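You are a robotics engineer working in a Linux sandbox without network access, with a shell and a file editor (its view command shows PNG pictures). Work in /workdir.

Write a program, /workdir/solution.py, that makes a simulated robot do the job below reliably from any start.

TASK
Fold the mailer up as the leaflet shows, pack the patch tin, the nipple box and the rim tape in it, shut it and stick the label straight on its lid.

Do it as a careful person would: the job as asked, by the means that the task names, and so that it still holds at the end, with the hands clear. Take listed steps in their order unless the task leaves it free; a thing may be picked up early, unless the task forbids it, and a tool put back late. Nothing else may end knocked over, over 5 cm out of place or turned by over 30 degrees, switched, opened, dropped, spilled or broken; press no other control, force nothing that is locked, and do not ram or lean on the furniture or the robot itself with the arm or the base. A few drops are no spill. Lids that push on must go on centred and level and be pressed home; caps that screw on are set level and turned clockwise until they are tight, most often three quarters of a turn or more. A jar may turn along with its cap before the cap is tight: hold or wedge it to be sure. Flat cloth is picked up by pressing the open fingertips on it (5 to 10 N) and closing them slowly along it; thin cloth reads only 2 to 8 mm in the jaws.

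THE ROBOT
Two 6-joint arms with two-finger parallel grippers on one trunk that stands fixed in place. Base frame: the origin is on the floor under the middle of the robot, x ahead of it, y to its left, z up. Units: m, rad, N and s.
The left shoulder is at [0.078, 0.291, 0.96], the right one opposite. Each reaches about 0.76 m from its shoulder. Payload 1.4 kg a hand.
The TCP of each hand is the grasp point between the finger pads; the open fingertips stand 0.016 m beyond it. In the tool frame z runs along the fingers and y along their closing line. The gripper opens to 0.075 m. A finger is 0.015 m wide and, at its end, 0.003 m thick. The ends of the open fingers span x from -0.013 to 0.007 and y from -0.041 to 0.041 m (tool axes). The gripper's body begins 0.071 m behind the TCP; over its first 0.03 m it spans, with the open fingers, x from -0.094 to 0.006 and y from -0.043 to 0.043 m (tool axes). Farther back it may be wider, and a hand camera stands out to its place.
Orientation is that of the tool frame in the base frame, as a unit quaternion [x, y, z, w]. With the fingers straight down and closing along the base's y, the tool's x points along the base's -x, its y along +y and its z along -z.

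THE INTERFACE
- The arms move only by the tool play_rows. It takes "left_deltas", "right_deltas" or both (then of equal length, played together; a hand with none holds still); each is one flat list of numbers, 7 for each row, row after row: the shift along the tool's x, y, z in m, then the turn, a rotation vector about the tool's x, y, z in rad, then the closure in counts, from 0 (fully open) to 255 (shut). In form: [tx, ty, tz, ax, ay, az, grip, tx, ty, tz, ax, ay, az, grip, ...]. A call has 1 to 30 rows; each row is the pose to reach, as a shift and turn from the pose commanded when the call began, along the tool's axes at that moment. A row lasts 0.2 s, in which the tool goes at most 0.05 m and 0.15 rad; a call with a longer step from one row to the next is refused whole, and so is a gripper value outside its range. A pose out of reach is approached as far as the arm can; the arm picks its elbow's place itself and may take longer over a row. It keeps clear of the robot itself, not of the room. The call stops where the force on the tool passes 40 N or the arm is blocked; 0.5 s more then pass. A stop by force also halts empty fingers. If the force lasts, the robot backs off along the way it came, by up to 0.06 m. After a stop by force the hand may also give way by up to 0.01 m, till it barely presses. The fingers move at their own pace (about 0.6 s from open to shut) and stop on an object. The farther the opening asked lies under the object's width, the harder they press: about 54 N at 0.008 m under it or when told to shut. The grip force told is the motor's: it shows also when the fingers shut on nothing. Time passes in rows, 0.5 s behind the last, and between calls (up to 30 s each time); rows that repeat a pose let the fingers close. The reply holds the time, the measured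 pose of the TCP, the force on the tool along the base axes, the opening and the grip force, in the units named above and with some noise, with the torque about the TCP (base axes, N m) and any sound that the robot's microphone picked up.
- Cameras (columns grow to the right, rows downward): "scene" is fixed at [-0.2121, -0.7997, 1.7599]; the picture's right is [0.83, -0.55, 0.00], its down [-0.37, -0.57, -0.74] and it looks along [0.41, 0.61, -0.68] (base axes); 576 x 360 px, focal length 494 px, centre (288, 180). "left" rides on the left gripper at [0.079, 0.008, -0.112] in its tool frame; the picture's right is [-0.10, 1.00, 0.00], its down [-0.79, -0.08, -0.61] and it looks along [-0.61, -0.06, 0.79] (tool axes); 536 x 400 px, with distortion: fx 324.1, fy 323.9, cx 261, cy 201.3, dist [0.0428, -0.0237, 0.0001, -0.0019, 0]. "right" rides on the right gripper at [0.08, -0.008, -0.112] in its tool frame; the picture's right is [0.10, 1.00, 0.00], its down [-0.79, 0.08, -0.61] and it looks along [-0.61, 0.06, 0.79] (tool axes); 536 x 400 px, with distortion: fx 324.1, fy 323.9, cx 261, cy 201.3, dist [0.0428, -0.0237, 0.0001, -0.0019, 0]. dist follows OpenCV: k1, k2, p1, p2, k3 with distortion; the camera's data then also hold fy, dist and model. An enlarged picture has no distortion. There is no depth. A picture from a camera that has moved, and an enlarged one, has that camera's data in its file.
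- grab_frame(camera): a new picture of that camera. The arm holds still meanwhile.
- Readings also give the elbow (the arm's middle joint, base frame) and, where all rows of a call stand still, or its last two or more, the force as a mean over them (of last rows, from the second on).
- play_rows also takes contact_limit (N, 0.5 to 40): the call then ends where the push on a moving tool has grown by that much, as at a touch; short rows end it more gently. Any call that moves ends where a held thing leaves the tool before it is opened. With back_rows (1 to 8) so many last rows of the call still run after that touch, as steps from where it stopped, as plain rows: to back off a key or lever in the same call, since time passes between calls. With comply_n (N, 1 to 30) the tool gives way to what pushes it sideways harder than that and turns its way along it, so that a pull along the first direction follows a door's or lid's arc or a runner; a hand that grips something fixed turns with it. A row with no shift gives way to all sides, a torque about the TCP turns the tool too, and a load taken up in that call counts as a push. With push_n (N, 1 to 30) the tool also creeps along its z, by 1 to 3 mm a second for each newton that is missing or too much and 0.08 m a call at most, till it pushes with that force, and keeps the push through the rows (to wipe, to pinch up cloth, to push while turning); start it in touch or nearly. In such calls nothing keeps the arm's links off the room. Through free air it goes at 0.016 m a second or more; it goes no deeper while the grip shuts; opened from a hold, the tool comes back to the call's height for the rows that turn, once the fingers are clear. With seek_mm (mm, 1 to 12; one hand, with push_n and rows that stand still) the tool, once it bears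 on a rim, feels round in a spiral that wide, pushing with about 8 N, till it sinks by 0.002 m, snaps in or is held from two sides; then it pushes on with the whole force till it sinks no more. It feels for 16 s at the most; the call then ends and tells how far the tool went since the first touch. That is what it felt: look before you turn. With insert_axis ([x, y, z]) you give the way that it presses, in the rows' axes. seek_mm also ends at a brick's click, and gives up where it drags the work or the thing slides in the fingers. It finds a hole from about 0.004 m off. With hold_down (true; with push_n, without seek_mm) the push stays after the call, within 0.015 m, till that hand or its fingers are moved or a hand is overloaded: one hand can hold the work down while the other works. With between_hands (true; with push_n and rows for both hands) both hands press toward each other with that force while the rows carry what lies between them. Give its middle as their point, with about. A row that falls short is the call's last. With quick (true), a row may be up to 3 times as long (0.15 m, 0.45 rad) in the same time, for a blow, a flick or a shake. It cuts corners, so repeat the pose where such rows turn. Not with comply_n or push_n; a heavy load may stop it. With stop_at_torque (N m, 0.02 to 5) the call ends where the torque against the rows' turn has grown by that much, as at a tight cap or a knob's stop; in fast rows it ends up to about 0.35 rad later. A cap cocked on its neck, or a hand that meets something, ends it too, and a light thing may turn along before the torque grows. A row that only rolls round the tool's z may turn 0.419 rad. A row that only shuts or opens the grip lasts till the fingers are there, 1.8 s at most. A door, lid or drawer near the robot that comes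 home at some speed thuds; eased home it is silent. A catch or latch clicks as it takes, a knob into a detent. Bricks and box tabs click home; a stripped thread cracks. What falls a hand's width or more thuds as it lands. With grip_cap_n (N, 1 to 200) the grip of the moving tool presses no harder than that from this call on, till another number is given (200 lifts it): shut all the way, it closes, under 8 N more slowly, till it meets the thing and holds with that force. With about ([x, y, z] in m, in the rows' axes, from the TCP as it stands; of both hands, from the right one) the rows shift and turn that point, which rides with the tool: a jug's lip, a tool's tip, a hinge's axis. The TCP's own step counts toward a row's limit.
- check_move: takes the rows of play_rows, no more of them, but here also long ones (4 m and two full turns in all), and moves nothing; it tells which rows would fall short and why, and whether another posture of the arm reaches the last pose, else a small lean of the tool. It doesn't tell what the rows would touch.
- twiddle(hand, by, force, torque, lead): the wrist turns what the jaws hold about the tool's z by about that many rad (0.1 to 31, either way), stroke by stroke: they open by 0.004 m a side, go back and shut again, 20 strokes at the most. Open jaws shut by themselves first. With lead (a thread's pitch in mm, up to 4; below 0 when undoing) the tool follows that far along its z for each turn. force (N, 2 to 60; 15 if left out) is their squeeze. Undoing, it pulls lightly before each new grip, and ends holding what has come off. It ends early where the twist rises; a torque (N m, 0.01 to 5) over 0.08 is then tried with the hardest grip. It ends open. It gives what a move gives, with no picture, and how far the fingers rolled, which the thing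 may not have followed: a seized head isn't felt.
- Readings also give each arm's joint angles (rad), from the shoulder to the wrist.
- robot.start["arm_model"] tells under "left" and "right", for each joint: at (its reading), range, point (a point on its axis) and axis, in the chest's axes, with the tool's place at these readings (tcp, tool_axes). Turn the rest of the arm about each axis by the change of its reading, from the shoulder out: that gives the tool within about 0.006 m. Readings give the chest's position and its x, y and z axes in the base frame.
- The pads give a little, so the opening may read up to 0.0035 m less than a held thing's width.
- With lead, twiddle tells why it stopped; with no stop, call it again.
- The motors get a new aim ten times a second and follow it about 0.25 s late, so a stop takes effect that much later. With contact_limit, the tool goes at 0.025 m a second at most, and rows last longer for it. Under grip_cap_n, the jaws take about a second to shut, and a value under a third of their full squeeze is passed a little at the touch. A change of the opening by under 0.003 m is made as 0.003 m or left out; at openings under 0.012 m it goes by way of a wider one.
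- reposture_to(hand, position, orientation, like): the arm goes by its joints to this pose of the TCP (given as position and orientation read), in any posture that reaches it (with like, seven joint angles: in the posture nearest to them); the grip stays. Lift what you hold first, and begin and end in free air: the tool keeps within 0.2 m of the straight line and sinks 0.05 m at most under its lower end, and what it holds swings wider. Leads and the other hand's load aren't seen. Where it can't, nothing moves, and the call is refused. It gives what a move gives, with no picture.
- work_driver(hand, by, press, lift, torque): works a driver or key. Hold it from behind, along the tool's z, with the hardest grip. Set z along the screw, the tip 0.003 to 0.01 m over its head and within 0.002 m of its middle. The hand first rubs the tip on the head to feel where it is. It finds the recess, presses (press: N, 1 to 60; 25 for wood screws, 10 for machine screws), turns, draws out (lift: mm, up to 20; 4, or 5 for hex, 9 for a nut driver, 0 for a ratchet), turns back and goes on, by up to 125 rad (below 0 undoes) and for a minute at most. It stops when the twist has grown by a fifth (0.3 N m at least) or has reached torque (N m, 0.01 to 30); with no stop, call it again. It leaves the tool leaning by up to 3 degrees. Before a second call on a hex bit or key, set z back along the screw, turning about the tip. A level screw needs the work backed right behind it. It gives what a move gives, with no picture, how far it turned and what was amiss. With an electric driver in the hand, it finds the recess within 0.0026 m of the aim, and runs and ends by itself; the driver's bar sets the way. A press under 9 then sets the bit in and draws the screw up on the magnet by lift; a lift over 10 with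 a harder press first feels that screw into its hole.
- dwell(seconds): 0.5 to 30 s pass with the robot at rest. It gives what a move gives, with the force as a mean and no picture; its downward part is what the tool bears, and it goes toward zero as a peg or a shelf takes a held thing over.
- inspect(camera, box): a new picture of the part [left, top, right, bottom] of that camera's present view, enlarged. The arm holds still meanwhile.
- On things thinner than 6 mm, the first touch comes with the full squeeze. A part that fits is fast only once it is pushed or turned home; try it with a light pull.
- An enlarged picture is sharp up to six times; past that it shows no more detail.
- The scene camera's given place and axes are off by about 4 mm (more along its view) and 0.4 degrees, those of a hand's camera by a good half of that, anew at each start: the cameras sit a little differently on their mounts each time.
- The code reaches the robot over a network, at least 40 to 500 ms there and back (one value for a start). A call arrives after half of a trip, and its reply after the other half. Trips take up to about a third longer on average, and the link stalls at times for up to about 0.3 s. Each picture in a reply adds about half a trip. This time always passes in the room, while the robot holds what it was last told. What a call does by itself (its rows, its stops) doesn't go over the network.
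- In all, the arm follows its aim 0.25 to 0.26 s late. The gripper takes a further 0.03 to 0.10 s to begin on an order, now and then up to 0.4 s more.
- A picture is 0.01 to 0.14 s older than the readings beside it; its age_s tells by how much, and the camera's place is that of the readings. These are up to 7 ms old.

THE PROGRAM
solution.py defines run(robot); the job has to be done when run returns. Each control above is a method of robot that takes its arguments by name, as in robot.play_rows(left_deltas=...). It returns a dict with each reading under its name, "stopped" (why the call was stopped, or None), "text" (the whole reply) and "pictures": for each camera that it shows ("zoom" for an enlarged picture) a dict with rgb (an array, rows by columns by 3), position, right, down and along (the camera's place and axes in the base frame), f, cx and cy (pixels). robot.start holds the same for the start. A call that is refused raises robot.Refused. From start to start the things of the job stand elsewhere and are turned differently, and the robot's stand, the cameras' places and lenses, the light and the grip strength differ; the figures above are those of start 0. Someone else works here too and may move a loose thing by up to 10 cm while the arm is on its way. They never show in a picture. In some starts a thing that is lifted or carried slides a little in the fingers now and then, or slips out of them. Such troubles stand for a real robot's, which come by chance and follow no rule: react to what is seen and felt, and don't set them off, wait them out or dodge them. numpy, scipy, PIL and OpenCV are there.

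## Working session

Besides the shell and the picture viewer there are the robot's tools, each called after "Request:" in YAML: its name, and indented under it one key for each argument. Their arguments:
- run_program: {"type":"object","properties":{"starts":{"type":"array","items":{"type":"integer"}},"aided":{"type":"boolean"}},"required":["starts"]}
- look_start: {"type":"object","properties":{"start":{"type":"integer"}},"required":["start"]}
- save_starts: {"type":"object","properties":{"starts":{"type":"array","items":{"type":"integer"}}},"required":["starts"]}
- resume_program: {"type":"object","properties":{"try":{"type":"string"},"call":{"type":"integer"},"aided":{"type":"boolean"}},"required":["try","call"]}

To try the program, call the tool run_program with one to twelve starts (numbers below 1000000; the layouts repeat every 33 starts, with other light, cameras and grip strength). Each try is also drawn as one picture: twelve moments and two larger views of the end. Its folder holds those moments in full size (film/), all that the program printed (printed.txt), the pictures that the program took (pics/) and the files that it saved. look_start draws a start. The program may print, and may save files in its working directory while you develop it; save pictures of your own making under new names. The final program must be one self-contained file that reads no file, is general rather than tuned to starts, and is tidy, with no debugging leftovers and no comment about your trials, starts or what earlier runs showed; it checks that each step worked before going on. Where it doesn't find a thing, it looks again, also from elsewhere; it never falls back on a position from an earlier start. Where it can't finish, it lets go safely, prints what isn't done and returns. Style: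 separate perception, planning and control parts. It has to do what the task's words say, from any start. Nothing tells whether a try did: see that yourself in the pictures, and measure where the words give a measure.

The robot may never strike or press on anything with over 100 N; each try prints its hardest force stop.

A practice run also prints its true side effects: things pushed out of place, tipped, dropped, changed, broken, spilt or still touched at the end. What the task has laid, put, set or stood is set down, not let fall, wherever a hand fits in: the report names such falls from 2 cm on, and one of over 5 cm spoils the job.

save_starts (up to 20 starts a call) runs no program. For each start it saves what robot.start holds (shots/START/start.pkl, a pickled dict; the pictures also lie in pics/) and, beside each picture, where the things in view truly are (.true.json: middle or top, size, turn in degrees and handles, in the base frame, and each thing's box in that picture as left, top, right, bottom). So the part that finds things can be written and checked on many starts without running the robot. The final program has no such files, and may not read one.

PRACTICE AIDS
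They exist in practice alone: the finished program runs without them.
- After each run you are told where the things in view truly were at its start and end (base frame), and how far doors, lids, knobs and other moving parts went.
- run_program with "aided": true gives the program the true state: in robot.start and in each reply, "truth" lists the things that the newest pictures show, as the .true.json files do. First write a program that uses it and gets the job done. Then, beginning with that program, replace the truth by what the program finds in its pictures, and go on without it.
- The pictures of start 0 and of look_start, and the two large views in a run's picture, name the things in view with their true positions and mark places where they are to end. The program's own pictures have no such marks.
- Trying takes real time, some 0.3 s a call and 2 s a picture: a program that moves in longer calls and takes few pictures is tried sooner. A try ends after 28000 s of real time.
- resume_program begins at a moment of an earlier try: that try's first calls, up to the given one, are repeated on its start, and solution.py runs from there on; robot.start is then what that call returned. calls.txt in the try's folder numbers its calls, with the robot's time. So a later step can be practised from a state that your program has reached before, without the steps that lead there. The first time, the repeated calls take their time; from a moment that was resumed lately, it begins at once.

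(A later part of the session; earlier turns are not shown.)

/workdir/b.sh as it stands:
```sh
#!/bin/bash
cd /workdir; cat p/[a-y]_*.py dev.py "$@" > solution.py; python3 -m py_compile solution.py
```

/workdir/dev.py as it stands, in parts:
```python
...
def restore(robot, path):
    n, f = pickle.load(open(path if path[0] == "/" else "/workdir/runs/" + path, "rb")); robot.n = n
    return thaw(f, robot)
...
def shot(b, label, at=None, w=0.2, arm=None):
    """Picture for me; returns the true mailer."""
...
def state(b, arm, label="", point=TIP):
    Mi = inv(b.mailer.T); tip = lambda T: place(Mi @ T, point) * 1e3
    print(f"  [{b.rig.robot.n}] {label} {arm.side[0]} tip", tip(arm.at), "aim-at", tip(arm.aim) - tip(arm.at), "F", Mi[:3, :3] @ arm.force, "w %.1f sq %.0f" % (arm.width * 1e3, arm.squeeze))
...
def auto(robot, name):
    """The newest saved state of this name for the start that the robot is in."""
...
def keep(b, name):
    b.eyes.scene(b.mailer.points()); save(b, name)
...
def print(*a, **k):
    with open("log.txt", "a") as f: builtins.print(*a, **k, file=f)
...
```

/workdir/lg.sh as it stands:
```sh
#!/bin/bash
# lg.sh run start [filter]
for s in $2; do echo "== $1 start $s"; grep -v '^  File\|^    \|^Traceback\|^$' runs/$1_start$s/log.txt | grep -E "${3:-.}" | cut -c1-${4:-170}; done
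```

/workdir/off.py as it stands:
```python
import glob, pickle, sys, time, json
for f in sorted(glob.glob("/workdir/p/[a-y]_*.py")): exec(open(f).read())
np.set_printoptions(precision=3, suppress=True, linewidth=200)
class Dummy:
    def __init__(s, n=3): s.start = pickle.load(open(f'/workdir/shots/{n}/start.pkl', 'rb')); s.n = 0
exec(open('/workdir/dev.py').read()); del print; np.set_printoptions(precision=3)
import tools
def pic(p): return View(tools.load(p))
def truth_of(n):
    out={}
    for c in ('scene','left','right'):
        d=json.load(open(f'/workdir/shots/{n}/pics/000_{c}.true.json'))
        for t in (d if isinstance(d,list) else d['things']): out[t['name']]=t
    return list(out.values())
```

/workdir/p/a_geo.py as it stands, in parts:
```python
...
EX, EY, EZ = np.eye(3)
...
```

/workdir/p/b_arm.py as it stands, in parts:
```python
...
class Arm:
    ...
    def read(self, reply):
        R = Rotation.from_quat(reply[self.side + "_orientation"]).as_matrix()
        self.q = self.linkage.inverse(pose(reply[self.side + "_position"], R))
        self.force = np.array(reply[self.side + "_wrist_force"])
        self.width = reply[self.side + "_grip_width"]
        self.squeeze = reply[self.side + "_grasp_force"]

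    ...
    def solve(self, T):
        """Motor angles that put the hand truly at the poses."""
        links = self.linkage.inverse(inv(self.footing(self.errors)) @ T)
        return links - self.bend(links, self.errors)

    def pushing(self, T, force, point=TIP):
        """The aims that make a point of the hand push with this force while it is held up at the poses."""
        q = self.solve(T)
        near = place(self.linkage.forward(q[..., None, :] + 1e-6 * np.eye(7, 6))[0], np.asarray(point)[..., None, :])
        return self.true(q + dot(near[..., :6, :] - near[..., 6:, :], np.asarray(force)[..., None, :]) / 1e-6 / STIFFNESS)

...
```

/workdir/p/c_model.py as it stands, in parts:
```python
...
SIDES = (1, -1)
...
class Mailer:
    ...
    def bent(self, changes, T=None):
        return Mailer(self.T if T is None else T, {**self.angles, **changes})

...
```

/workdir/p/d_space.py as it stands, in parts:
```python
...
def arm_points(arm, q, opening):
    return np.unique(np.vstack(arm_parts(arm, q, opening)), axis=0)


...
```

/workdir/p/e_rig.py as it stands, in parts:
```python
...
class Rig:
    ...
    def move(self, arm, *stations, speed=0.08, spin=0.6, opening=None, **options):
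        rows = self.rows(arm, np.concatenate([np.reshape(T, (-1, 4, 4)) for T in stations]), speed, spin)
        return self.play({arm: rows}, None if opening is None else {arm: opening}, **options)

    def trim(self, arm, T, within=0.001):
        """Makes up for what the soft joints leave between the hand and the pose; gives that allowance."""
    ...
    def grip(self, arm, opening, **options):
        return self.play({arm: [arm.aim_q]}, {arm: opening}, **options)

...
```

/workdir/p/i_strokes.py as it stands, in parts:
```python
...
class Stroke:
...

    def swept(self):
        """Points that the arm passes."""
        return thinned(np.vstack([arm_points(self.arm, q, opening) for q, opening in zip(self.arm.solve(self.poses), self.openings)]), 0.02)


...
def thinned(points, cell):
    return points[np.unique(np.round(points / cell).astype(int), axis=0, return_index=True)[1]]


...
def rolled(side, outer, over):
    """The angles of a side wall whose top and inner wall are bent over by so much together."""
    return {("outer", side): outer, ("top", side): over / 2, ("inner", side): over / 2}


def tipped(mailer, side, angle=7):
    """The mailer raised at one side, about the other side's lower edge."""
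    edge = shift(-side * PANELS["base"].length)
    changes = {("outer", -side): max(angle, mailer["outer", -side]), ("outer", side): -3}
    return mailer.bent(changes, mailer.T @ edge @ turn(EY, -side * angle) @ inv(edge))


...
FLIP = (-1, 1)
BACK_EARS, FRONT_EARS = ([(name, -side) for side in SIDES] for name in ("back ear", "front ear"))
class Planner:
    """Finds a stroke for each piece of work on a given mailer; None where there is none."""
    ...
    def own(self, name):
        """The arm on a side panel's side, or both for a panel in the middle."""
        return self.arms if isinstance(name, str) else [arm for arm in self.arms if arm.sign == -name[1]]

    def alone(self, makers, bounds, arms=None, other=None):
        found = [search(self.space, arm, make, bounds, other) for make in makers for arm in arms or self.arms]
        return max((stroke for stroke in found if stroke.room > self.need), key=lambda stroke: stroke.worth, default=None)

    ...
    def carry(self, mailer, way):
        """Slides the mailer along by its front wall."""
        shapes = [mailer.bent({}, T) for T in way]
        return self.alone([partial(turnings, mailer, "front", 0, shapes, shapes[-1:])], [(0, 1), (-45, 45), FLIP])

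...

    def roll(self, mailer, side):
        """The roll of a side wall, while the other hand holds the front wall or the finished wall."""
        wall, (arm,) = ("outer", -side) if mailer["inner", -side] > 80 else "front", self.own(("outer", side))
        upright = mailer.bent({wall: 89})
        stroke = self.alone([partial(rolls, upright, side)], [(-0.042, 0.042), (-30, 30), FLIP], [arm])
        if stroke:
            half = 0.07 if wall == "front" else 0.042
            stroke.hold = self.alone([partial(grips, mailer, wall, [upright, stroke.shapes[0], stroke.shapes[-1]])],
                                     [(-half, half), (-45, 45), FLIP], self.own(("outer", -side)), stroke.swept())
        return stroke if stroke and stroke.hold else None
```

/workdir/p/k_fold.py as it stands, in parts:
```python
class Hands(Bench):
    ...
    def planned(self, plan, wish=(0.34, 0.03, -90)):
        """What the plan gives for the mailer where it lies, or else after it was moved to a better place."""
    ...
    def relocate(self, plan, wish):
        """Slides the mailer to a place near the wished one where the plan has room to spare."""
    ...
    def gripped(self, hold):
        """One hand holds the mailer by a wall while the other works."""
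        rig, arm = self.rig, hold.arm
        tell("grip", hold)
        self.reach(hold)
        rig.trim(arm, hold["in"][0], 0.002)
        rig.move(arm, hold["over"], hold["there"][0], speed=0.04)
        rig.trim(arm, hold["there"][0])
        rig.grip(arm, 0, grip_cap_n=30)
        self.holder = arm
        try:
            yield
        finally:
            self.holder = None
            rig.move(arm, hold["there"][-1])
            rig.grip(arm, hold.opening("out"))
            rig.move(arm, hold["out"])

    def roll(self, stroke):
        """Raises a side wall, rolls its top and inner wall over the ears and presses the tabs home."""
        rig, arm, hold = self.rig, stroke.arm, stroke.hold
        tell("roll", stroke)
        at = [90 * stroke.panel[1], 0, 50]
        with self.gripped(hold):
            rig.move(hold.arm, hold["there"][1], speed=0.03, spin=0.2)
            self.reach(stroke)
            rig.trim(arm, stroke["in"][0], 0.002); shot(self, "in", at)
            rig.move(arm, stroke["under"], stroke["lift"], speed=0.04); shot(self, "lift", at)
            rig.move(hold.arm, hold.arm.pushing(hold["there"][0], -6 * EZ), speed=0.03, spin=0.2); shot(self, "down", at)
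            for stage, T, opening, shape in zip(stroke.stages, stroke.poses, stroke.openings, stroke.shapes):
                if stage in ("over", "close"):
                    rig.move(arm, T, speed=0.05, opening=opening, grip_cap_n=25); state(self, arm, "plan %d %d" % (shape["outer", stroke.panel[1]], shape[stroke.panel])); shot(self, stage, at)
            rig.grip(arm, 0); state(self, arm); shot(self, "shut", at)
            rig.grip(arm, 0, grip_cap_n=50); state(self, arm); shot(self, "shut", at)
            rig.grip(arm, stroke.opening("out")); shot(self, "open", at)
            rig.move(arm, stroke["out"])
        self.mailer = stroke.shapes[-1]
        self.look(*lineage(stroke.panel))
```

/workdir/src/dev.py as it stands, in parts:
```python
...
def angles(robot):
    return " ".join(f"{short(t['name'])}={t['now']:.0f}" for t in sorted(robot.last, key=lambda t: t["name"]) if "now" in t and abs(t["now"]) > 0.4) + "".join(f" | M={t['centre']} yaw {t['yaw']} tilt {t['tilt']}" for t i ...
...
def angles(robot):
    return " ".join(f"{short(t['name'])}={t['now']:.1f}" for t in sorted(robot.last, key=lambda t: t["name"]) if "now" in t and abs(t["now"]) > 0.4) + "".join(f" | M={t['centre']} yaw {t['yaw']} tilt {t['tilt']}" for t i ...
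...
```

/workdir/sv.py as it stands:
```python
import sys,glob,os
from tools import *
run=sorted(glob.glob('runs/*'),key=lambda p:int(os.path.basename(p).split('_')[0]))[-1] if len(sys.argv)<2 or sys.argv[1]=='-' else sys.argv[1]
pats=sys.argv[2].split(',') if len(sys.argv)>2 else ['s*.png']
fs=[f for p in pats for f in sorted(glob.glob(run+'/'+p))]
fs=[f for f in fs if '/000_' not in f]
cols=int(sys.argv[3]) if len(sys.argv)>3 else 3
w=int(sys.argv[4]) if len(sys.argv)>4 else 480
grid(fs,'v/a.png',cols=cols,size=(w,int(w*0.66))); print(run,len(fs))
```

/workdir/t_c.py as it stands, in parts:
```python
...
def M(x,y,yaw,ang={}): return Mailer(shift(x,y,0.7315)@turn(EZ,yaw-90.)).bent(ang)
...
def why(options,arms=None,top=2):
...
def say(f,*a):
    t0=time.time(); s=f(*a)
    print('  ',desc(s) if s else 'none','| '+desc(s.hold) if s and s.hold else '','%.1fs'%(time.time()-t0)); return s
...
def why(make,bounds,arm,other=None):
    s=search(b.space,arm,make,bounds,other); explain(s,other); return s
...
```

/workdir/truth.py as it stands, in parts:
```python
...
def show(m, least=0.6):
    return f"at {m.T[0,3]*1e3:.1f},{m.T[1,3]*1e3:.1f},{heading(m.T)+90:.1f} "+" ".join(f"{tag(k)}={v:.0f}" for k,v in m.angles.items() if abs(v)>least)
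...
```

```bash
cd /workdir && python3 - <<'E'
import re
p='p/i_strokes.py'; s=open(p).read()
a=s.index('    def roll(self, mailer, side):')
s=s[:a]+'''    def roll(self, mailer, side):
        """The roll of a side wall. The other hand holds the finished wall, or else the back wall upright by its far ear."""
        ear, finished = ("back ear", -side), mailer["inner", -side] > 80
        upright = mailer if finished else mailer.bent({"back": 92, ear: 96})
        stroke = self.alone([partial(rolls, upright, side)], [(-0.042, 0.042), (-40, 40), FLIP], self.own(("outer", side)))
        if stroke:
            shapes = [upright, stroke.shapes[0], stroke.shapes[-1]]
            make, bounds = ((partial(grips, mailer, ("outer", -side), shapes), [(-0.042, 0.042), (-45, 45), FLIP]) if finished else
                            (partial(turnings, mailer, ear, 0, shapes, shapes[-1:]), [(0, 1), (-130, 130), FLIP]))
            stroke.hold = self.alone([make], bounds, self.own(ear), stroke.swept())
        return stroke if stroke and stroke.hold else None
'''
open(p,'w').write(s)
p='p/k_fold.py'; s=open(p).read()
s=s.replace('''        rig.move(arm, hold["over"], hold["there"][0], speed=0.04)
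        rig.trim(arm, hold["there"][0])
        rig.grip(arm, 0, grip_cap_n=30)
''','''        rig.move(arm, hold["over"], speed=0.04)
        rig.trim(arm, hold["over"][0])
        rig.grip(arm, 0, grip_cap_n=30)
        rig.move(arm, hold["there"][0], speed=0.03, spin=0.3)
''')
s=s.replace('''rig.move(hold.arm, hold.arm.pushing(hold["there"][0], -6 * EZ), speed=0.03, spin=0.2); shot(self, "down", at)''','''rig.move(hold.arm, hold.arm.pushing(hold["there"][0], -10 * EZ), speed=0.03, spin=0.2); shot(self, "down", at); state(self, hold.arm, "holder")''')
open(p,'w').write(s)
E
cat > t_e.py <<'E'
exec(open('/workdir/t_c.py').read())
ang={'front':83,'back':74,**{(e,s):81 for e in('front ear','back ear') for s in SIDES}}
for P in [(0.388,-0.013,-13),(0.37,0.02,0),(0.40,0.0,0),(0.35,0.03,0)]:
    print(P)
    for side in SIDES: say(PL.roll,M(*P,ang),side)
E
python3 t_e.py
```

```text
(0.388, -0.013, -13)
   right iR [-0.017, 40, 0.824] room 4 | left beL [0.73, 30, -0.741] room 5 1.4s
   left iL [-0.015, -29, -0.995] room 15 | right beR [0.252, -37, 0.207] room 13 1.3s
(0.37, 0.02, 0)
   right iR [0.014, 30, 0.56] room 14 | left beL [0.728, 30, -1] room 5 1.3s
   left iL [-0.016, -29, -0.857] room 15 | right beR [0.273, -37, 0.401] room 13 1.3s
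(0.4, 0.0, 0)
   right iR [0.014, 30, 0.56] room 14 | left beL [0.731, 33, -0.65] room 7 1.4s
   left iL [-0.016, -29, -0.857] room 15 | right beR [0.252, -37, 0.207] room 13 1.3s
(0.35, 0.03, 0)
   right iR [0.013, 29, 0.865] room 13 | left beL [0.725, 27, -0.892] room 4 1.3s
   left iL [-0.014, -29, -0.365] room 13 | right beR [0.257, -37, 0.14] room 10 1.3s
```

```bash
cd /workdir && cat > x/h4.py <<'E'

@guarded
def run(robot):
    b = auto(robot, "ears")
    b.roll(b.planned(lambda m: b.planner.roll(m, -1), (0.37, 0.02, -90))); keep(b, "roll1")
E
./b.sh x/h4.py
```

```text
(no output)
```

Request:
resume_program:
  try: "043_start15"
  call: 256
  aided: true

```text
start 15: the program ran to its end; ended at 576 s after 0 calls; force stops 0; side effects: none; picture: runs/044_start15/film.png
truly, at the start (base frame, m): mailer middle [0.409, -0.049, 0.731], turned -115.0 degrees; patch tin middle [0.408, -0.476, 0.742], turned -153.0 degrees; mailer inside top [0.413, -0.051, 0.733], turned -115.0 degrees; nipple box middle [0.379, -0.41, 0.742], turned -162.0 degrees; rim tape middle [0.354, -0.34, 0.742], turned -157.0 degrees; label middle [0.332, 0.328, 0.805], turned -93.0 degrees; blue nipple driver middle [0.412, 0.49, 0.796], turned -90.0 degrees; label feeder middle [0.369, 0.326, 0.767], turned -93.0 degrees; driver holder middle [0.41, 0.49, 0.753], turned -90.0 degrees; mailer right inner wall middle [0.323, -0.234, 0.731], turned to 0.0 degrees (shut 90.0, open 0.0); spares tray middle [0.38, -0.407, 0.736], turned -157.0 degrees; mailer right wall top middle [0.339, -0.199, 0.731], turned to 0.0 degrees (shut 90.0, open 0.0); plug rack middle [0.285, 0.53, 0.741], turned -90.0 degrees; mailer right outer wall middle [0.356, -0.163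, 0.731], turned to -0.0 degrees (shut 90.0, open 0.0); mailer right back ear middle [0.446, -0.188, 0.731], turned to 0.0 degrees (shut 90.0, open 0.0); mailer right front ear middle [0.28, -0.11, 0.731], turned to -0.0 degrees (shut 90.0, open 0.0)
truly, at the end (base frame, m): mailer middle [0.388, -0.013, 0.732], turned -104.0 degrees; patch tin middle [0.408, -0.476, 0.742], turned -153.0 degrees; mailer inside top [0.392, -0.014, 0.733], turned -104.0 degrees; nipple box middle [0.379, -0.41, 0.742], turned -162.0 degrees; rim tape middle [0.354, -0.34, 0.742], turned -157.0 degrees; label middle [0.332, 0.328, 0.805], turned -93.0 degrees; mailer left lid wing middle [0.501, 0.067, 0.854], turned to 0.1 degrees (shut 90.0, open 0.0); mailer left front ear middle [0.373, 0.082, 0.77], turned to 81.5 degrees (shut 90.0, open 0.0); mailer right front ear middle [0.331, -0.091, 0.77], turned to 80.6 degrees (shut 90.0, open 0.0); mailer right lid wing middle [0.452, -0.135, 0.854], turned to 0.3 degrees (shut 90.0, open 0.0); mailer left back ear middle [0.449, 0.064, 0.772], turned to 81.2 degrees (shut 90.0, open 0.0); label feeder middle [0.369, 0.326, 0.767], turned -93.0 degrees; mailer left wall top middle [0.426, 0.148, 0.732], turned to 1.0 degrees (shut 90.0, open 0.0); mailer left inner wall middle [0.435, 0.186, 0.732], turned to 0.1 degrees (shut 90.0, open 0.0); mailer left outer wall middle [0.417, 0.109, 0.731], turned to -0.0 degrees (shut 90.0, open 0.0); mailer right inner wall middle [0.34, -0.211, 0.732], turned to -0.0 degrees (shut 90.0, open 0.0)
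truly, parts that move: mailer right inner wall turns from 90 (shut) to 0 (open) degrees: 0 at the start, 0 to 0 on the way, -0 at the end; mailer right wall top turns from 90 (shut) to 0 (open) degrees: 0 at the start, 0 to 0.1 on the way, 0.1 at the end; mailer right outer wall turns from 90 (shut) to 0 (open) degrees: -0 at the start, -0 to 0.4 on the way, -0 at the end; mailer right back ear turns from 90 (shut) to 0 (open) degrees: 0 at the start, -1.1 to 143.8 on the way, 80.8 at the end; mailer right front ear turns from 90 (shut) to 0 (open) degrees: -0 at the start, -8.5 to 143.3 on the way, 80.6 at the end; mailer right lid wing turns from 90 (shut) to 0 (open) degrees: 0.3 at the start, 0.3 to 0.3 on the way, 0.3 at the end; mailer left lid wing turns from 90 (shut) to 0 (open) degrees: 0.1 at the start, 0.1 to 0.1 on the way, 0.1 at the end; mailer tuck flap turns from 90 (shut) to 0 (open) degrees: 0 at the start, 0 to 0 on the way, 0 at the end
FAILED Trouble('there is no place on the table where the hands reach the work')
real 44 s, cpu 45 s
```

```bash
cd /workdir && cat > t_e.py <<'E'
exec(open('/workdir/t_c.py').read())
b=restore(Dummy(),'043_start15/ears.pkl'); L,R=b.rig.arms; PL=b.planner=Planner(b.space,b.rig.arms)
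print(show(b.mailer))
ang=b.mailer.angles
for P in [(0.388,-0.013,-13),(0.37,0.0,0),(0.40,0.0,0)]:
    print(P); m=M(*P,ang); side=1; ear=("back ear",-side); up=m.bent({"back":92,ear:96})
    s=why(partial(rolls,up,side),[(-0.042,0.042),(-40,40),FLIP],R)
    sh=[up,s.shapes[0],s.shapes[-1]]
    why(partial(turnings,m,ear,0,sh,sh[-1:]),[(0,1),(-130,130),FLIP],L,s.swept())
    why(partial(turnings,m,ear,0,sh,sh[-1:]),[(0,1),(-130,130),FLIP],L)
E
python3 t_e.py
```

```text
at 387.8,-15.2,-13.4 front=79 back=75 lid=-2 flap=-1 feR=81 beR=77 feL=82 beL=81 tL=1
(0.388, -0.013, -13)
    right iR [-0.019, 40, 0.321] room 6 cost 0.005 ['own@in0 6', 'lid@close11 6', 'wR@close13 6', 'flap@out15 7']
    left beL [0.737, 27, -0.364] room 3 cost 0.000 ['feL@back5 3', 'other@back5 3', 'own@there3 12', 'back@over1 18']
    left beL [0.792, 37, -0.747] room 13 cost 0.000 ['back@open6 13', 'feL@back5 13', 'wL@over1 16', 'front@out7 37']
(0.37, 0.0, 0)
    right iR [0.028, 21, 0.383] room 15 cost 0.003 ['tray@in0 15', 'wR@close13 15', 'lid@over9 15', 'flap@out15 16']
    left beL [0.783, 32, -1] room 7 cost 0.000 ['other@back5 7', 'feL@back5 11', 'front@there3 14', 'back@over1 14']
    left beL [0.792, 37, -0.747] room 13 cost 0.000 ['back@open6 13', 'feL@back5 13', 'wL@over1 16', 'own@out7 30']
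(0.4, 0.0, 0)
    right iR [0.04, 14, 0.827] room 10 cost 0.003 ['tray@in0 10', 'flap@close13 11', 'front@close14 12', 'wR@close10 16']
    left beL [0.768, 35, -0.886] room 12 cost 0.000 ['back@open6 12', 'feL@there3 13', 'other@back5 13', 'wL@over1 18']
    left beL [0.792, 37, -0.747] room 13 cost 0.000 ['back@open6 13', 'feL@back5 13', 'wL@over1 16', 'front@out7 37']
```

```bash
cd /workdir && python3 - <<'E'
p='p/i_strokes.py'; s=open(p).read()
s=s.replace('''    def swept(self):
        """Points that the arm passes."""
        return thinned(np.vstack([arm_points(self.arm, q, opening) for q, opening in zip(self.arm.solve(self.poses), self.openings)]), 0.02)
''','''    def swept(self, stage=None):
        """Points that the arm passes, in all stages or in one."""
        stations = zip(self.stages, self.arm.solve(self.poses), self.openings)
        return thinned(np.vstack([arm_points(self.arm, q, opening) for name, q, opening in stations if stage in (None, name)]), 0.02)
''')
a=s.index('        stroke = self.alone([partial(rolls, upright, side)]')
s=s[:a]+'''        shapes = [upright, tipped(upright, side), upright.bent(rolled(side, 90, 180))]
        make, bounds = ((partial(grips, mailer, ("outer", -side), shapes), [(-0.042, 0.042), (-45, 45), FLIP]) if finished else
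                        (partial(turnings, mailer, ear, 0, shapes, shapes[-1:]), [(0, 1), (-130, 130), FLIP]))
        return self.paired(partial(self.alone, [partial(rolls, upright, side)], [(-0.042, 0.042), (-40, 40), FLIP], self.own(("outer", side))),
                           partial(self.alone, [make], bounds, self.own(ear)))

    @staticmethod
    def paired(work, hold):
        """A stroke and its hold, each found with the other in mind."""
        found = []
        for holding in (hold(), None):
            stroke = work(holding and holding.swept("there"))
            if stroke:
                stroke.hold = hold(stroke.swept())
                found += [stroke] if stroke.hold else []
        return max(found, key=lambda stroke: stroke.worth + stroke.hold.worth, default=None)
'''
open(p,'w').write(s)
E
cat > t_e.py <<'E'
exec(open('/workdir/t_c.py').read())
b=restore(Dummy(),'043_start15/ears.pkl'); L,R=b.rig.arms; PL=b.planner=Planner(b.space,b.rig.arms)
ang=b.mailer.angles
for P in [(0.388,-0.013,-13),(0.37,0.0,0),(0.40,0.0,0),(0.37,0.02,0)]:
    print(P); say(PL.roll,M(*P,ang),1)
E
python3 t_e.py; sed -i 's/roll(m, -1), (0.37, 0.02, -90)/roll(m, 1), (0.39, 0.02, -90)/' x/h4.py; ./b.sh x/h4.py
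```

```text
(0.388, -0.013, -13)
   none  2.6s
(0.37, 0.0, 0)
   right iR [0.028, 21, 0.383] room 15 | left beL [0.783, 32, -1] room 7 3.5s
(0.4, 0.0, 0)
   right iR [0.038, 14, 0.502] room 10 | left beL [0.768, 35, -0.886] room 12 3.3s
(0.37, 0.02, 0)
   right iR [0.032, 18, 0.609] room 15 | left beL [0.783, 32, -1] room 10 3.5s
```

Request:
resume_program:
  try: "043_start15"
  call: 256
  aided: true

```text
start 15: the program ran to its end; ended at 675 s after 64 calls; force stops 0; side effects: none; picture: runs/045_start15/film.png
truly, at the start (base frame, m): mailer middle [0.409, -0.049, 0.731], turned -115.0 degrees; patch tin middle [0.408, -0.476, 0.742], turned -153.0 degrees; mailer inside top [0.413, -0.051, 0.733], turned -115.0 degrees; nipple box middle [0.379, -0.41, 0.742], turned -162.0 degrees; rim tape middle [0.354, -0.34, 0.742], turned -157.0 degrees; label middle [0.332, 0.328, 0.805], turned -93.0 degrees; blue nipple driver middle [0.412, 0.49, 0.796], turned -90.0 degrees; label feeder middle [0.369, 0.326, 0.767], turned -93.0 degrees; driver holder middle [0.41, 0.49, 0.753], turned -90.0 degrees; mailer right inner wall middle [0.323, -0.234, 0.731], turned to 0.0 degrees (shut 90.0, open 0.0); spares tray middle [0.38, -0.407, 0.736], turned -157.0 degrees; mailer right wall top middle [0.339, -0.199, 0.731], turned to 0.0 degrees (shut 90.0, open 0.0); plug rack middle [0.285, 0.53, 0.741], turned -90.0 degrees; mailer right outer wall middle [0.356, -0.163, 0.731], turned to -0.0 degrees (shut 90.0, open 0.0); mailer right back ear middle [0.446, -0.188, 0.731], turned to 0.0 degrees (shut 90.0, open 0.0); mailer right front ear middle [0.28, -0.11, 0.731], turned to -0.0 degrees (shut 90.0, open 0.0)
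truly, at the end (base frame, m): mailer middle [0.394, 0.0, 0.731], turned -86.0 degrees; patch tin middle [0.408, -0.476, 0.742], turned -153.0 degrees; mailer inside top [0.398, 0.0, 0.733], turned -86.0 degrees; nipple box middle [0.379, -0.41, 0.742], turned -162.0 degrees; rim tape middle [0.354, -0.34, 0.742], turned -157.0 degrees; label middle [0.332, 0.328, 0.805], turned -93.0 degrees; mailer right lid wing middle [0.474, -0.099, 0.858], turned to 0.3 degrees (shut 90.0, open 0.0); mailer left lid wing middle [0.459, 0.109, 0.858], turned to 0.1 degrees (shut 90.0, open 0.0); mailer tuck flap middle [0.478, 0.006, 0.945], turned to 0.0 degrees (shut 90.0, open 0.0); mailer right front ear middle [0.363, -0.091, 0.77], turned to 80.6 degrees (shut 90.0, open 0.0); mailer left front ear middle [0.35, 0.086, 0.77], turned to 81.3 degrees (shut 90.0, open 0.0); mailer right back ear middle [0.437, -0.086, 0.769], turned to 80.8 degrees (shut 90.0, open 0.0); mailer lid middle [0.467, 0.005, 0.858], turned to -0.5 degrees (shut 90.0, open 0.0); mailer left back ear middle [0.424, 0.091, 0.769], turned to 81.5 degrees (shut 90.0, open 0.0); mailer left inner wall middle [0.379, 0.204, 0.733], turned to 0.0 degrees (shut 90.0, open 0.0); mailer right inner wall middle [0.409, -0.203, 0.732], turned to -0.0 degrees (shut 90.0, open 0.0)
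truly, parts that move: mailer right inner wall turns from 90 (shut) to 0 (open) degrees: 0 at the start, 0 to 0 on the way, -0 at the end; mailer right wall top turns from 90 (shut) to 0 (open) degrees: 0 at the start, 0 to 0.1 on the way, 0.1 at the end; mailer right outer wall turns from 90 (shut) to 0 (open) degrees: -0 at the start, -0 to -0 on the way, 0 at the end; mailer right back ear turns from 90 (shut) to 0 (open) degrees: 0 at the start, 0 to 80.8 on the way, 80.8 at the end; mailer right front ear turns from 90 (shut) to 0 (open) degrees: -0 at the start, -0 to 89.4 on the way, 80.6 at the end; mailer left lid wing turns from 90 (shut) to 0 (open) degrees: 0.1 at the start, 0.1 to 0.1 on the way, 0.1 at the end; mailer left front ear turns from 90 (shut) to 0 (open) degrees: 81.5 at the start, 81.3 to 81.5 on the way, 81.3 at the end; mailer right lid wing turns from 90 (shut) to 0 (open) degrees: 0.3 at the start, 0.3 to 0.3 on the way, 0.3 at the end
real 146 s, cpu 25 s
```

```bash
cd /workdir; ./lg.sh 045 "15" '.' 170 | tail -60
```

```text
== 045 start 15
from /workdir/runs/043_start15/ears.pkl
lead left front [0.245, 22, 0.026] room 21 at 390.0,0.0,0.0 front=79 back=75 lid=-2 flap=-1 feR=81 beR=77 feL=82 beL=81 tL=1
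  [260] led l tip [ 49.7 -54.8  50.5] aim-at [0.3 0.8 0.9] F [-3.2 -2.5  1.4] w 2.7 sq 29
  [261] led: true front=79 back=74 feR=81 beR=81 feL=82 beL=81 at 389.1,3.4,0.1 
[268] t=601 s2: at 390.3,1.4,0.3 front=77 back=74 feR=82 beR=76 feL=74 beL=79 0.53 WRONG feL=82
roll right iR [0.033, 17, 0.126] room 9 
grip left beL [0.761, 35, -0.874] room 12 
  [276] in: true front=79 back=91 feL=81 beL=89 oL=6 at 398.2,-0.8,7.6 
  [278] lift: true back=90 feL=81 beL=89 oL=6 at 398.9,-0.8,7.9 
  [280] down: true back=92 feL=81 beL=88 at 399.6,-2.8,8.0 
  [280] holder l tip [-85.4  33.   45.6] aim-at [-10.6 -21.2 -22.4] F [ 0.6 -0.1 10. ] w 2.3 sq 29
  [281] plan 22 11 r tip [198.4 -33.   44.6] aim-at [0.3 0.3 0.9] F [ 1.   1.6 -1.7] w 0.4 sq 0
  [282] over: true back=92 feR=80 feL=81 beL=88 at 399.7,-2.8,8.0 
  [283] plan 32 19 r tip [170.8 -32.4  72.6] aim-at [-0.4 -0.2  1.3] F [ 0.2  0.3 -1.3] w 0.4 sq 0
  [284] over: true back=92 feR=80 feL=81 beL=88 at 399.8,-2.8,8.0 
  [285] plan 45 26 r tip [142.5 -32.8  90.2] aim-at [0.4 0.1 0.4] F [ 1.2 -0.7 -1.2] w 0.4 sq 0
  [286] over: true back=92 feR=80 feL=81 beL=88 at 399.8,-2.8,8.0 
  [287] plan 58 31 r tip [126.7 -33.1  89.8] aim-at [0.7 0.4 0.7] F [-0.3  1.4 -1.3] w 28.5 sq 0
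  [288] over: true back=92 feR=80 beR=81 feL=81 beL=88 at 399.9,-2.7,8.1 
  [289] plan 70 35 r tip [112.  -32.2  85.4] aim-at [ 0.7 -0.5  0.4] F [ 1.6 -3.5  0.8] w 50.3 sq 0
  [290] over: true back=92 feR=80 beR=81 feL=81 beL=88 at 399.9,-2.7,8.1 
  [291] plan 80 40 r tip [ 93.1 -33.7  77.9] aim-at [-0.6  1.1  0.8] F [ 1.2 -1.9  0.1] w 50.3 sq 0
  [292] over: true front=79 back=92 feR=80 beR=81 feL=81 beL=88 at 399.7,-2.8,8.0 
  [293] plan 87 47 r tip [ 80.2 -33.5  65.9] aim-at [-0.4  0.9  0.4] F [0.4 0.8 1.4] w 50.3 sq 0
  [294] over: true front=79 back=92 feR=80 beR=81 feL=81 beL=88 at 399.7,-2.8,8.0 
  [295] plan 90 57 r tip [ 75.1 -34.5  53.7] aim-at [-4.   1.8  2. ] F [ 4.1 -2.4  2.4] w 42.5 sq 0
  [296] close: true front=85 back=92 feR=84 beR=81 feL=81 beL=91 at 396.1,-0.3,5.7 
  [297] plan 90 67 r tip [ 74.7 -33.7  44.7] aim-at [-1.9  1.   1. ] F [ 1.4 -1.6  1. ] w 38.6 sq 0
  [298] close: true front=87 back=92 feR=84 beR=81 feL=81 beL=91 at 395.0,0.4,5.1 
  [299] plan 90 75 r tip [ 76.7 -32.6  37.2] aim-at [-1.7 -0.  -0. ] F [-0.5  1.9 -0.5] w 30.8 sq 0
  [300] close: true front=86 back=92 feR=88 beR=81 feL=81 beL=91 at 395.0,0.6,5.0 
  [301] plan 90 82 r tip [ 80.4 -32.4  28.4] aim-at [-1.5 -0.2  0. ] F [ 0.6 -1.1  1. ] w 21.8 sq 0
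  [302] close: true front=84 back=92 feR=89 beR=81 feL=81 beL=91 at 394.9,0.7,5.0 
  [303] plan 90 89 r tip [ 86.1 -33.   22.8] aim-at [-2.1  0.4  0.1] F [-0.7  1.4 -0.3] w 11.3 sq 0
  [304] close: true front=81 back=92 feR=86 beR=81 feL=81 beL=92 at 394.7,0.9,4.9 
  [305]  r tip [ 88.7 -34.   22.2] aim-at [-4.7  1.4  0.6] F [ 1.7  0.2 -0.6] w 2.3 sq 21
  [306] shut: true front=81 back=92 feR=87 beR=81 feL=81 beL=92 at 394.2,1.6,4.6 
  [307]  r tip [ 88.5 -34.3  22.1] aim-at [-4.5  1.7  0.7] F [1.7 1.1 2.1] w 2.3 sq 56
  [308] shut: true front=81 back=92 feR=87 beR=81 feL=81 beL=92 at 394.2,1.6,4.6 
  [310] open: true front=81 back=92 feR=81 beR=81 feL=81 beL=92 at 394.3,1.7,4.6 
[319] t=667 s21: at 395.8,-1.3,4.3 front=79 back=84 flap=4 feR=82 beR=91 feL=75 beL=78 0.55 WRONG feL=81 beR=81
SAVED roll1 after call 320 t=667
```

```bash
cd /workdir && python3 sv.py runs/045_start15 's0[3-6]*.png' 2 640
```

```text
runs/045_start15 4
```

View /workdir/v/a.png

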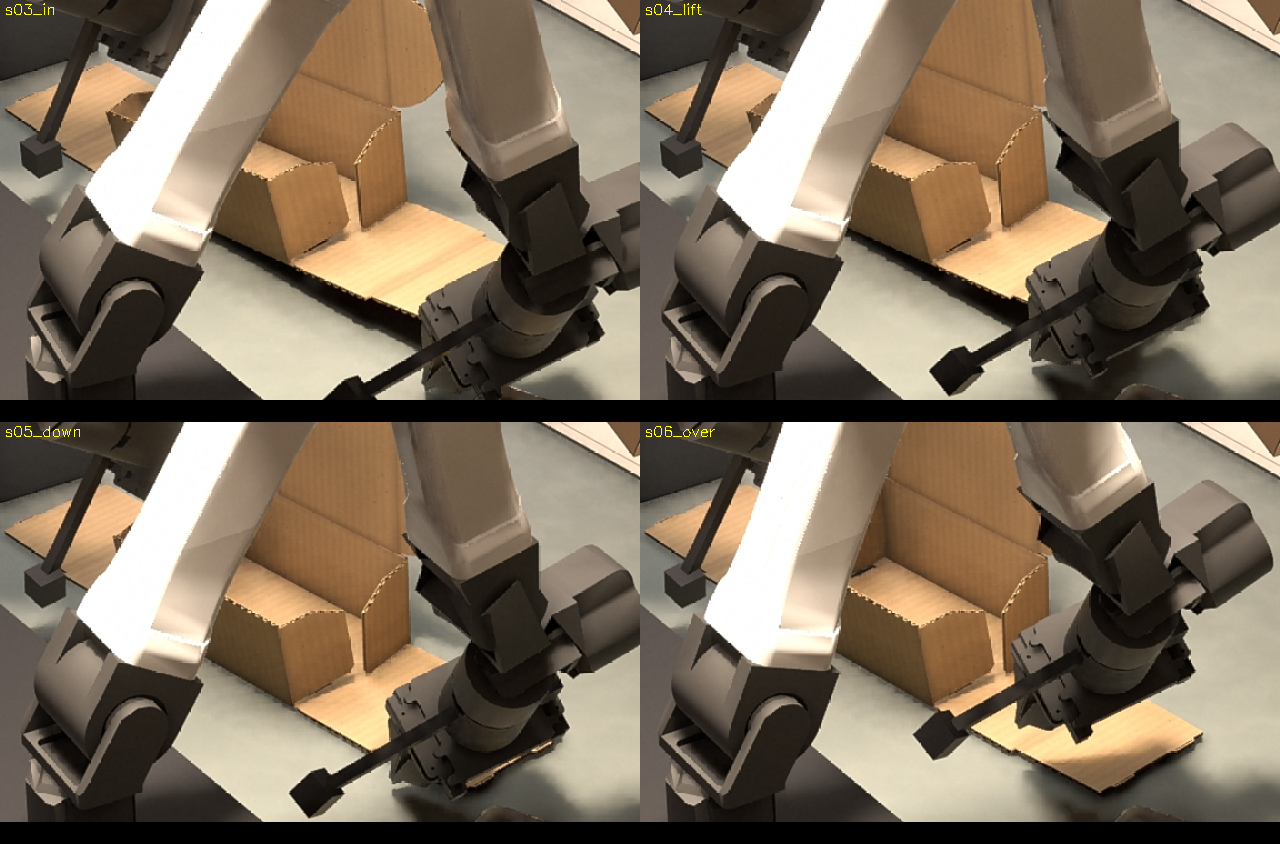

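```bash
cd /workdir && python3 - <<'E'
p='p/i_strokes.py'; s=open(p).read()
s=s.replace('mailer.bent({"back": 92, ear: 96})','mailer.bent({"back": 92})')
s=s.replace('[(-0.042, 0.042), (-40, 40), FLIP], self.own(("outer", side)))','[(-0.03, 0.03), (-40, 40), FLIP], self.own(("outer", side)))')
s=s.replace('''        shapes = [mailer.bent({}, T) for T in way]
        return self.alone([partial(turnings, mailer, "front", 0''','''        shapes = [mailer.bent({"front": 90}, T) for T in way]
        return self.alone([partial(turnings, mailer, "front", 0''')
open(p,'w').write(s)
E
cat > t_e.py <<'E'
exec(open('/workdir/t_c.py').read())
b=restore(Dummy(),'043_start15/ears.pkl'); L,R=b.rig.arms; PL=b.planner=Planner(b.space,b.rig.arms)
ang={**b.mailer.angles,'front':83,('back ear',1):81}
for P in [(0.388,-0.013,-13),(0.37,0.0,0),(0.40,0.0,0),(0.37,0.02,0),(0.39,0.02,0)]:
    print(P); say(PL.roll,M(*P,ang),1)
b.space.things={}
for P in [(0.33,0.03,0),(0.35,0.0,0),(0.31,0.03,0)]:
  for ear in BACK_EARS:
    m=M(*P,{'front':25,'back':45,ear:31})
    for top,e in ((146,-20),(160,-35),(165,-45),(165,-60)):
        there=[{"back":95,ear:5},{"back":top,ear:e}]
        print(P,ear,top,e,end=''); say(PL.leads,m,ear,[(a,there,[{"back":88,ear:0}]) for a in (-20,0)])
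E
python3 t_e.py
```

```text
(0.388, -0.013, -13)
   right iR [-0.019, 40, 0.59] room 6 | left beL [0.766, 37, -0.65] room 14 3.7s
(0.37, 0.0, 0)
   right iR [0.022, 24, 0.222] room 14 | left beL [0.766, 37, -0.65] room 14 4.3s
(0.4, 0.0, 0)
   right iR [0.03, 23, 0.843] room 8 | left beL [0.766, 37, -0.65] room 14 4.4s
(0.37, 0.02, 0)
   right iR [0.027, 20, 0.139] room 13 | left beL [0.766, 37, -0.65] room 14 4.5s
(0.39, 0.02, 0)
   right iR [0.022, 24, 0.393] room 14 | left beL [0.766, 37, -0.65] room 14 4.6s
(0.33, 0.03, 0) ('back ear', -1) 146 -20   left beL [0.708, 48, 0.49] room 17  0.6s
(0.33, 0.03, 0) ('back ear', -1) 160 -35   left beL [0.708, 48, 0.49] room 17  0.6s
(0.33, 0.03, 0) ('back ear', -1) 165 -45   left beL [0.708, 47, 0.572] room 17  0.6s
(0.33, 0.03, 0) ('back ear', -1) 165 -60   left beL [0.708, 48, 0.49] room 17  0.7s
(0.33, 0.03, 0) ('back ear', 1) 146 -20   right beR [0.346, -57, -0.952] room 13  0.8s
(0.33, 0.03, 0) ('back ear', 1) 160 -35   right beR [0.346, -57, -0.952] room 13  0.8s
(0.33, 0.03, 0) ('back ear', 1) 165 -45   right beR [0.36, -57, -0.475] room 13  0.7s
(0.33, 0.03, 0) ('back ear', 1) 165 -60   right beR [0.346, -57, -0.952] room 13  0.6s
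(0.35, 0.0, 0) ('back ear', -1) 146 -20   left beL [0.692, 47, 0.477] room 16  0.8s
(0.35, 0.0, 0) ('back ear', -1) 160 -35   left beL [0.692, 47, 0.477] room 16  0.6s
(0.35, 0.0, 0) ('back ear', -1) 165 -45   left beL [0.692, 47, 0.477] room 16  0.6s
(0.35, 0.0, 0) ('back ear', -1) 165 -60   left beL [0.692, 47, 0.477] room 16  0.7s
(0.35, 0.0, 0) ('back ear', 1) 146 -20   right beR [0.332, -48, -0.806] room 17  0.9s
(0.35, 0.0, 0) ('back ear', 1) 160 -35   right beR [0.332, -48, -0.806] room 17  0.7s
(0.35, 0.0, 0) ('back ear', 1) 165 -45   right beR [0.332, -48, -0.806] room 17  0.7s
(0.35, 0.0, 0) ('back ear', 1) 165 -60   right beR [0.332, -48, -0.806] room 17  0.8s
(0.31, 0.03, 0) ('back ear', -1) 146 -20   left beL [0.717, 54, 0.107] room 16  0.8s
(0.31, 0.03, 0) ('back ear', -1) 160 -35   left beL [0.647, 46, 0.123] room 11  0.6s
(0.31, 0.03, 0) ('back ear', -1) 165 -45   left beL [0.616, 47, 0.231] room 10  0.6s
(0.31, 0.03, 0) ('back ear', -1) 165 -60   left beL [0.639, 45, 0.096] room 10  0.6s
(0.31, 0.03, 0) ('back ear', 1) 146 -20   right beR [0.372, -58, -0.181] room 12  0.9s
(0.31, 0.03, 0) ('back ear', 1) 160 -35   right beR [0.408, -48, -0.853] room 9  0.8s
(0.31, 0.03, 0) ('back ear', 1) 165 -45   right beR [0.447, -47, -0.369] room 8  0.6s
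(0.31, 0.03, 0) ('back ear', 1) 165 -60   right beR [0.384, -47, -0.998] room 8  0.6s
```

```bash
cd /workdir && cat > x/h4.py <<'E'

@guarded
def run(robot):
    b = auto(robot, "ears"); b.mailer.angles.update({"front": 83, ("back ear", 1): 81})
    b.relocate(lambda m: b.planner.roll(m, 1), np.array((0.39, 0.02, -90))); b.mailer.angles["front"] = 83
    b.roll(b.planner.roll(b.mailer, 1)); keep(b, "roll1")
E
./b.sh x/h4.py
```

```text
(no output)
```

Request:
resume_program:
  try: "043_start15"
  call: 256
  aided: true

```text
start 15: the program ran to its end; ended at 673 s after 64 calls; force stops 0; side effects: none; picture: runs/046_start15/film.png
truly, at the start (base frame, m): mailer middle [0.409, -0.049, 0.731], turned -115.0 degrees; patch tin middle [0.408, -0.476, 0.742], turned -153.0 degrees; mailer inside top [0.413, -0.051, 0.733], turned -115.0 degrees; nipple box middle [0.379, -0.41, 0.742], turned -162.0 degrees; rim tape middle [0.354, -0.34, 0.742], turned -157.0 degrees; label middle [0.332, 0.328, 0.805], turned -93.0 degrees; blue nipple driver middle [0.412, 0.49, 0.796], turned -90.0 degrees; label feeder middle [0.369, 0.326, 0.767], turned -93.0 degrees; driver holder middle [0.41, 0.49, 0.753], turned -90.0 degrees; mailer right inner wall middle [0.323, -0.234, 0.731], turned to 0.0 degrees (shut 90.0, open 0.0); spares tray middle [0.38, -0.407, 0.736], turned -157.0 degrees; mailer right wall top middle [0.339, -0.199, 0.731], turned to 0.0 degrees (shut 90.0, open 0.0); plug rack middle [0.285, 0.53, 0.741], turned -90.0 degrees; mailer right outer wall middle [0.356, -0.163, 0.731], turned to -0.0 degrees (shut 90.0, open 0.0); mailer right back ear middle [0.446, -0.188, 0.731], turned to 0.0 degrees (shut 90.0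, open 0.0); mailer right front ear middle [0.28, -0.11, 0.731], turned to -0.0 degrees (shut 90.0, open 0.0)
truly, at the end (base frame, m): mailer middle [0.392, 0.001, 0.731], turned -89.0 degrees; patch tin middle [0.408, -0.476, 0.742], turned -153.0 degrees; mailer inside top [0.396, 0.001, 0.733], turned -89.0 degrees; nipple box middle [0.379, -0.41, 0.742], turned -162.0 degrees; rim tape middle [0.354, -0.34, 0.742], turned -157.0 degrees; label middle [0.332, 0.328, 0.805], turned -93.0 degrees; mailer left lid wing middle [0.462, 0.107, 0.858], turned to 0.1 degrees (shut 90.0, open 0.0); mailer left front ear middle [0.354, 0.089, 0.769], turned to 81.3 degrees (shut 90.0, open 0.0); mailer tuck flap middle [0.476, 0.003, 0.945], turned to 0.0 degrees (shut 90.0, open 0.0); mailer right wall top middle [0.395, -0.133, 0.791], turned to 53.4 degrees (shut 90.0, open 0.0); mailer right inner wall middle [0.394, -0.103, 0.815], turned to 41.6 degrees (shut 90.0, open 0.0); mailer right lid wing middle [0.467, -0.101, 0.858], turned to 0.3 degrees (shut 90.0, open 0.0); mailer left back ear middle [0.425, 0.091, 0.769], turned to 80.1 degrees (shut 90.0, open 0.0); mailer left inner wall middle [0.386, 0.205, 0.733], turned to 0.0 degrees (shut 90.0, open 0.0); label feeder middle [0.369, 0.326, 0.767], turned -93.0 degrees; mailer left wall top middle [0.387, 0.166, 0.732], turned to 0.9 degrees (shut 90.0, open 0.0)
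truly, parts that move: mailer right inner wall turns from 90 (shut) to 0 (open) degrees: 0 at the start, 0 to 74.6 on the way, 41.6 at the end; mailer right wall top turns from 90 (shut) to 0 (open) degrees: 0 at the start, 0 to 91.5 on the way, 53.4 at the end; mailer right outer wall turns from 90 (shut) to 0 (open) degrees: -0 at the start, -0 to 90.3 on the way, 68.3 at the end; mailer right back ear turns from 90 (shut) to 0 (open) degrees: 0 at the start, 0 to 90 on the way, 85.3 at the end; mailer right front ear turns from 90 (shut) to 0 (open) degrees: -0 at the start, -0 to 90.1 on the way, 85.7 at the end; mailer left lid wing turns from 90 (shut) to 0 (open) degrees: 0.1 at the start, 0.1 to 0.1 on the way, 0.1 at the end; mailer left front ear turns from 90 (shut) to 0 (open) degrees: 81.5 at the start, 81.3 to 81.5 on the way, 81.3 at the end; mailer right lid wing turns from 90 (shut) to 0 (open) degrees: 0.3 at the start, 0.3 to 0.3 on the way, 0.3 at the end
real 145 s, cpu 27 s
```

```bash
cd /workdir; ./lg.sh 046 "15" '.' 170 | tail -60
```

```text
== 046 start 15
from /workdir/runs/043_start15/ears.pkl
lead left front [0.336, 40, 0.21] room 27 at 390.0,0.0,0.0 front=90 back=75 lid=-2 flap=-1 feR=81 beR=81 feL=82 beL=81 tL=1
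  [260] led l tip [ 40.7 -46.3  55.4] aim-at [-1.8 -0.4  0.3] F [-0.5  0.7 -0.4] w 2.7 sq 29
  [261] led: true front=90 back=73 feR=81 beR=81 feL=82 beL=81 at 390.1,1.9,-0.4 
[268] t=598 s2: at 391.3,-0.6,-0.4 front=112 back=73 feR=-5 beR=77 feL=81 beL=75 0.60 WRONG feR=81 beL=81
roll right iR [0.03, 18, 0.231] room 10 
grip left beL [0.771, 37, -0.853] room 14 
  [276] in: true back=91 feL=81 beL=77 oL=7 at 395.2,-1.9,4.3 
  [278] lift: true back=92 feL=81 beL=77 oL=5 at 397.8,7.0,4.3 
  [280] down: true back=92 oR=5 tR=9 iR=8 feL=81 beL=79 at 397.5,5.7,4.4 
  [280] holder l tip [-96.4  33.3  44.8] aim-at [ -8.4 -26.1 -25.4] F [-4.1 -1.  12.6] w 2.3 sq 29
  [281] plan 22 11 r tip [201.4 -30.1  42.6] aim-at [-2.6  0.1  3. ] F [ 1.4 -0.3 -3.3] w 0.4 sq 0
  [282] over: true back=92 oR=9 tR=23 iR=14 feL=81 beL=79 at 397.3,5.6,4.3 
  [283] plan 32 19 r tip [175.4 -29.9  69.6] aim-at [-4.9 -0.1  4.3] F [ 2.4  0.9 -2.6] w 0.4 sq 0
  [284] over: true back=91 feR=80 oR=19 tR=36 iR=13 feL=81 beL=79 at 396.3,5.6,4.0 
  [285] plan 45 26 r tip [145.5 -32.3  88.2] aim-at [-2.5  2.4  2.4] F [ 1.8 -0.7 -2.7] w 0.4 sq 0
  [286] over: true back=91 feR=81 oR=46 tR=29 iR=8 feL=81 beL=80 at 393.7,6.5,2.6 
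  [287] plan 58 31 r tip [128.3 -30.5  90.2] aim-at [-0.9  0.5  0.4] F [ 1.8 -1.9 -0.7] w 28.5 sq 0
  [288] over: true back=91 feR=84 oR=64 tR=27 iR=6 feL=81 beL=80 at 393.6,6.3,2.6 
  [289] plan 70 35 r tip [113.4 -30.2  85. ] aim-at [-0.8  0.2  0.8] F [2.1 0.1 2.8] w 50.3 sq 0
  [290] over: true back=91 feR=88 oR=81 tR=23 iR=4 feL=81 beL=81 at 392.9,6.7,2.3 
  [291] plan 80 40 r tip [ 94.6 -31.3  78. ] aim-at [-2.   1.3  0.7] F [ 3.  -2.4  3.2] w 50.3 sq 0
  [292] over: true back=91 feR=90 beR=90 oR=90 tR=32 iR=6 feL=81 beL=82 at 391.1,7.9,1.1 
  [293] plan 87 47 r tip [ 82.7 -30.7  65.8] aim-at [-2.9  0.7  0.6] F [ 3.9 -2.4  5.2] w 50.3 sq 0
  [294] over: true back=91 feR=90 beR=90 oR=90 tR=76 iR=10 feL=81 beL=82 at 391.2,7.9,1.1 
  [295] plan 90 57 r tip [ 68.7 -29.   58.4] aim-at [ 2.5 -1.  -2.7] F [ 2.4 -2.   5. ] w 43.3 sq 0
  [296] close: true front=83 feR=90 beR=90 oR=90 tR=84 iR=20 feL=81 beL=82 at 389.1,7.9,1.2 
  [297] plan 90 67 r tip [ 67.3 -26.8  49.1] aim-at [ 5.6 -3.2 -3.4] F [ 0.  -0.1  2.5] w 37.1 sq 2
  [298] close: true front=84 feR=90 beR=90 oR=90 tR=88 iR=38 feL=81 beL=82 at 389.1,7.7,1.2 
  [299] plan 90 75 r tip [ 69.7 -27.1  40.3] aim-at [ 5.3 -2.9 -3. ] F [ 1.  -2.2  3.5] w 29.6 sq 0
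  [300] close: true front=84 feR=90 beR=90 oR=90 tR=90 iR=57 feL=81 beL=82 at 389.0,7.8,1.2 
  [301] plan 90 82 r tip [ 73.1 -26.8  30.5] aim-at [ 5.8 -3.2 -2.1] F [ 0.5 -2.6  2.6] w 22.2 sq 1
  [302] close: true front=84 feR=90 beR=90 oR=90 tR=91 iR=72 feL=81 beL=82 at 388.8,7.9,1.1 
  [303] plan 90 89 r tip [ 74.2 -27.1  29. ] aim-at [ 9.8 -2.9 -6. ] F [ 2.5 -3.3 16. ] w 20.3 sq 22
  [304] close: true front=84 feR=89 beR=90 oR=89 tR=91 iR=73 feL=81 beL=82 at 388.8,7.9,1.1 
  [305]  r tip [ 74.2 -27.1  29. ] aim-at [ 9.8 -2.9 -6. ] F [ 2.3 -3.2 14.9] w 20.3 sq 22
  [306] shut: true front=84 feR=89 beR=90 oR=89 tR=91 iR=74 feL=81 beL=82 at 388.8,7.9,1.1 
  [307]  r tip [ 74.4 -27.   29.1] aim-at [ 9.6 -3.  -6.2] F [ 3.6 -3.9 13.6] w 19.9 sq 43
  [308] shut: true front=84 feR=89 beR=90 oR=89 tR=90 iR=75 feL=81 beL=82 at 388.8,7.9,1.1 
  [310] open: true front=84 feR=89 beR=90 oR=89 tR=91 iR=74 feL=81 beL=82 at 388.8,7.9,1.1 
[319] t=665 s21: at 393.2,-1.1,1.7 front=85 back=83 feR=76 beR=7 oR=120 tR=98 iR=94 feL=79 beL=75 0.42 WRONG tR=53 iR=42 beL=80
SAVED roll1 after call 320 t=665
```

```bash
cd /workdir; ls runs/046_start15 | grep s1; python3 sv.py runs/046_start15 's15*.png,s17*.png,s20*.png,s21*.png' 2 640
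```

```text
s10_over.png
s11_over.png
s12_over.png
s13_close.png
s14_close.png
s15_close.png
s16_close.png
s17_close.png
s18_shut.png
s19_shut.png
runs/046_start15 4
```

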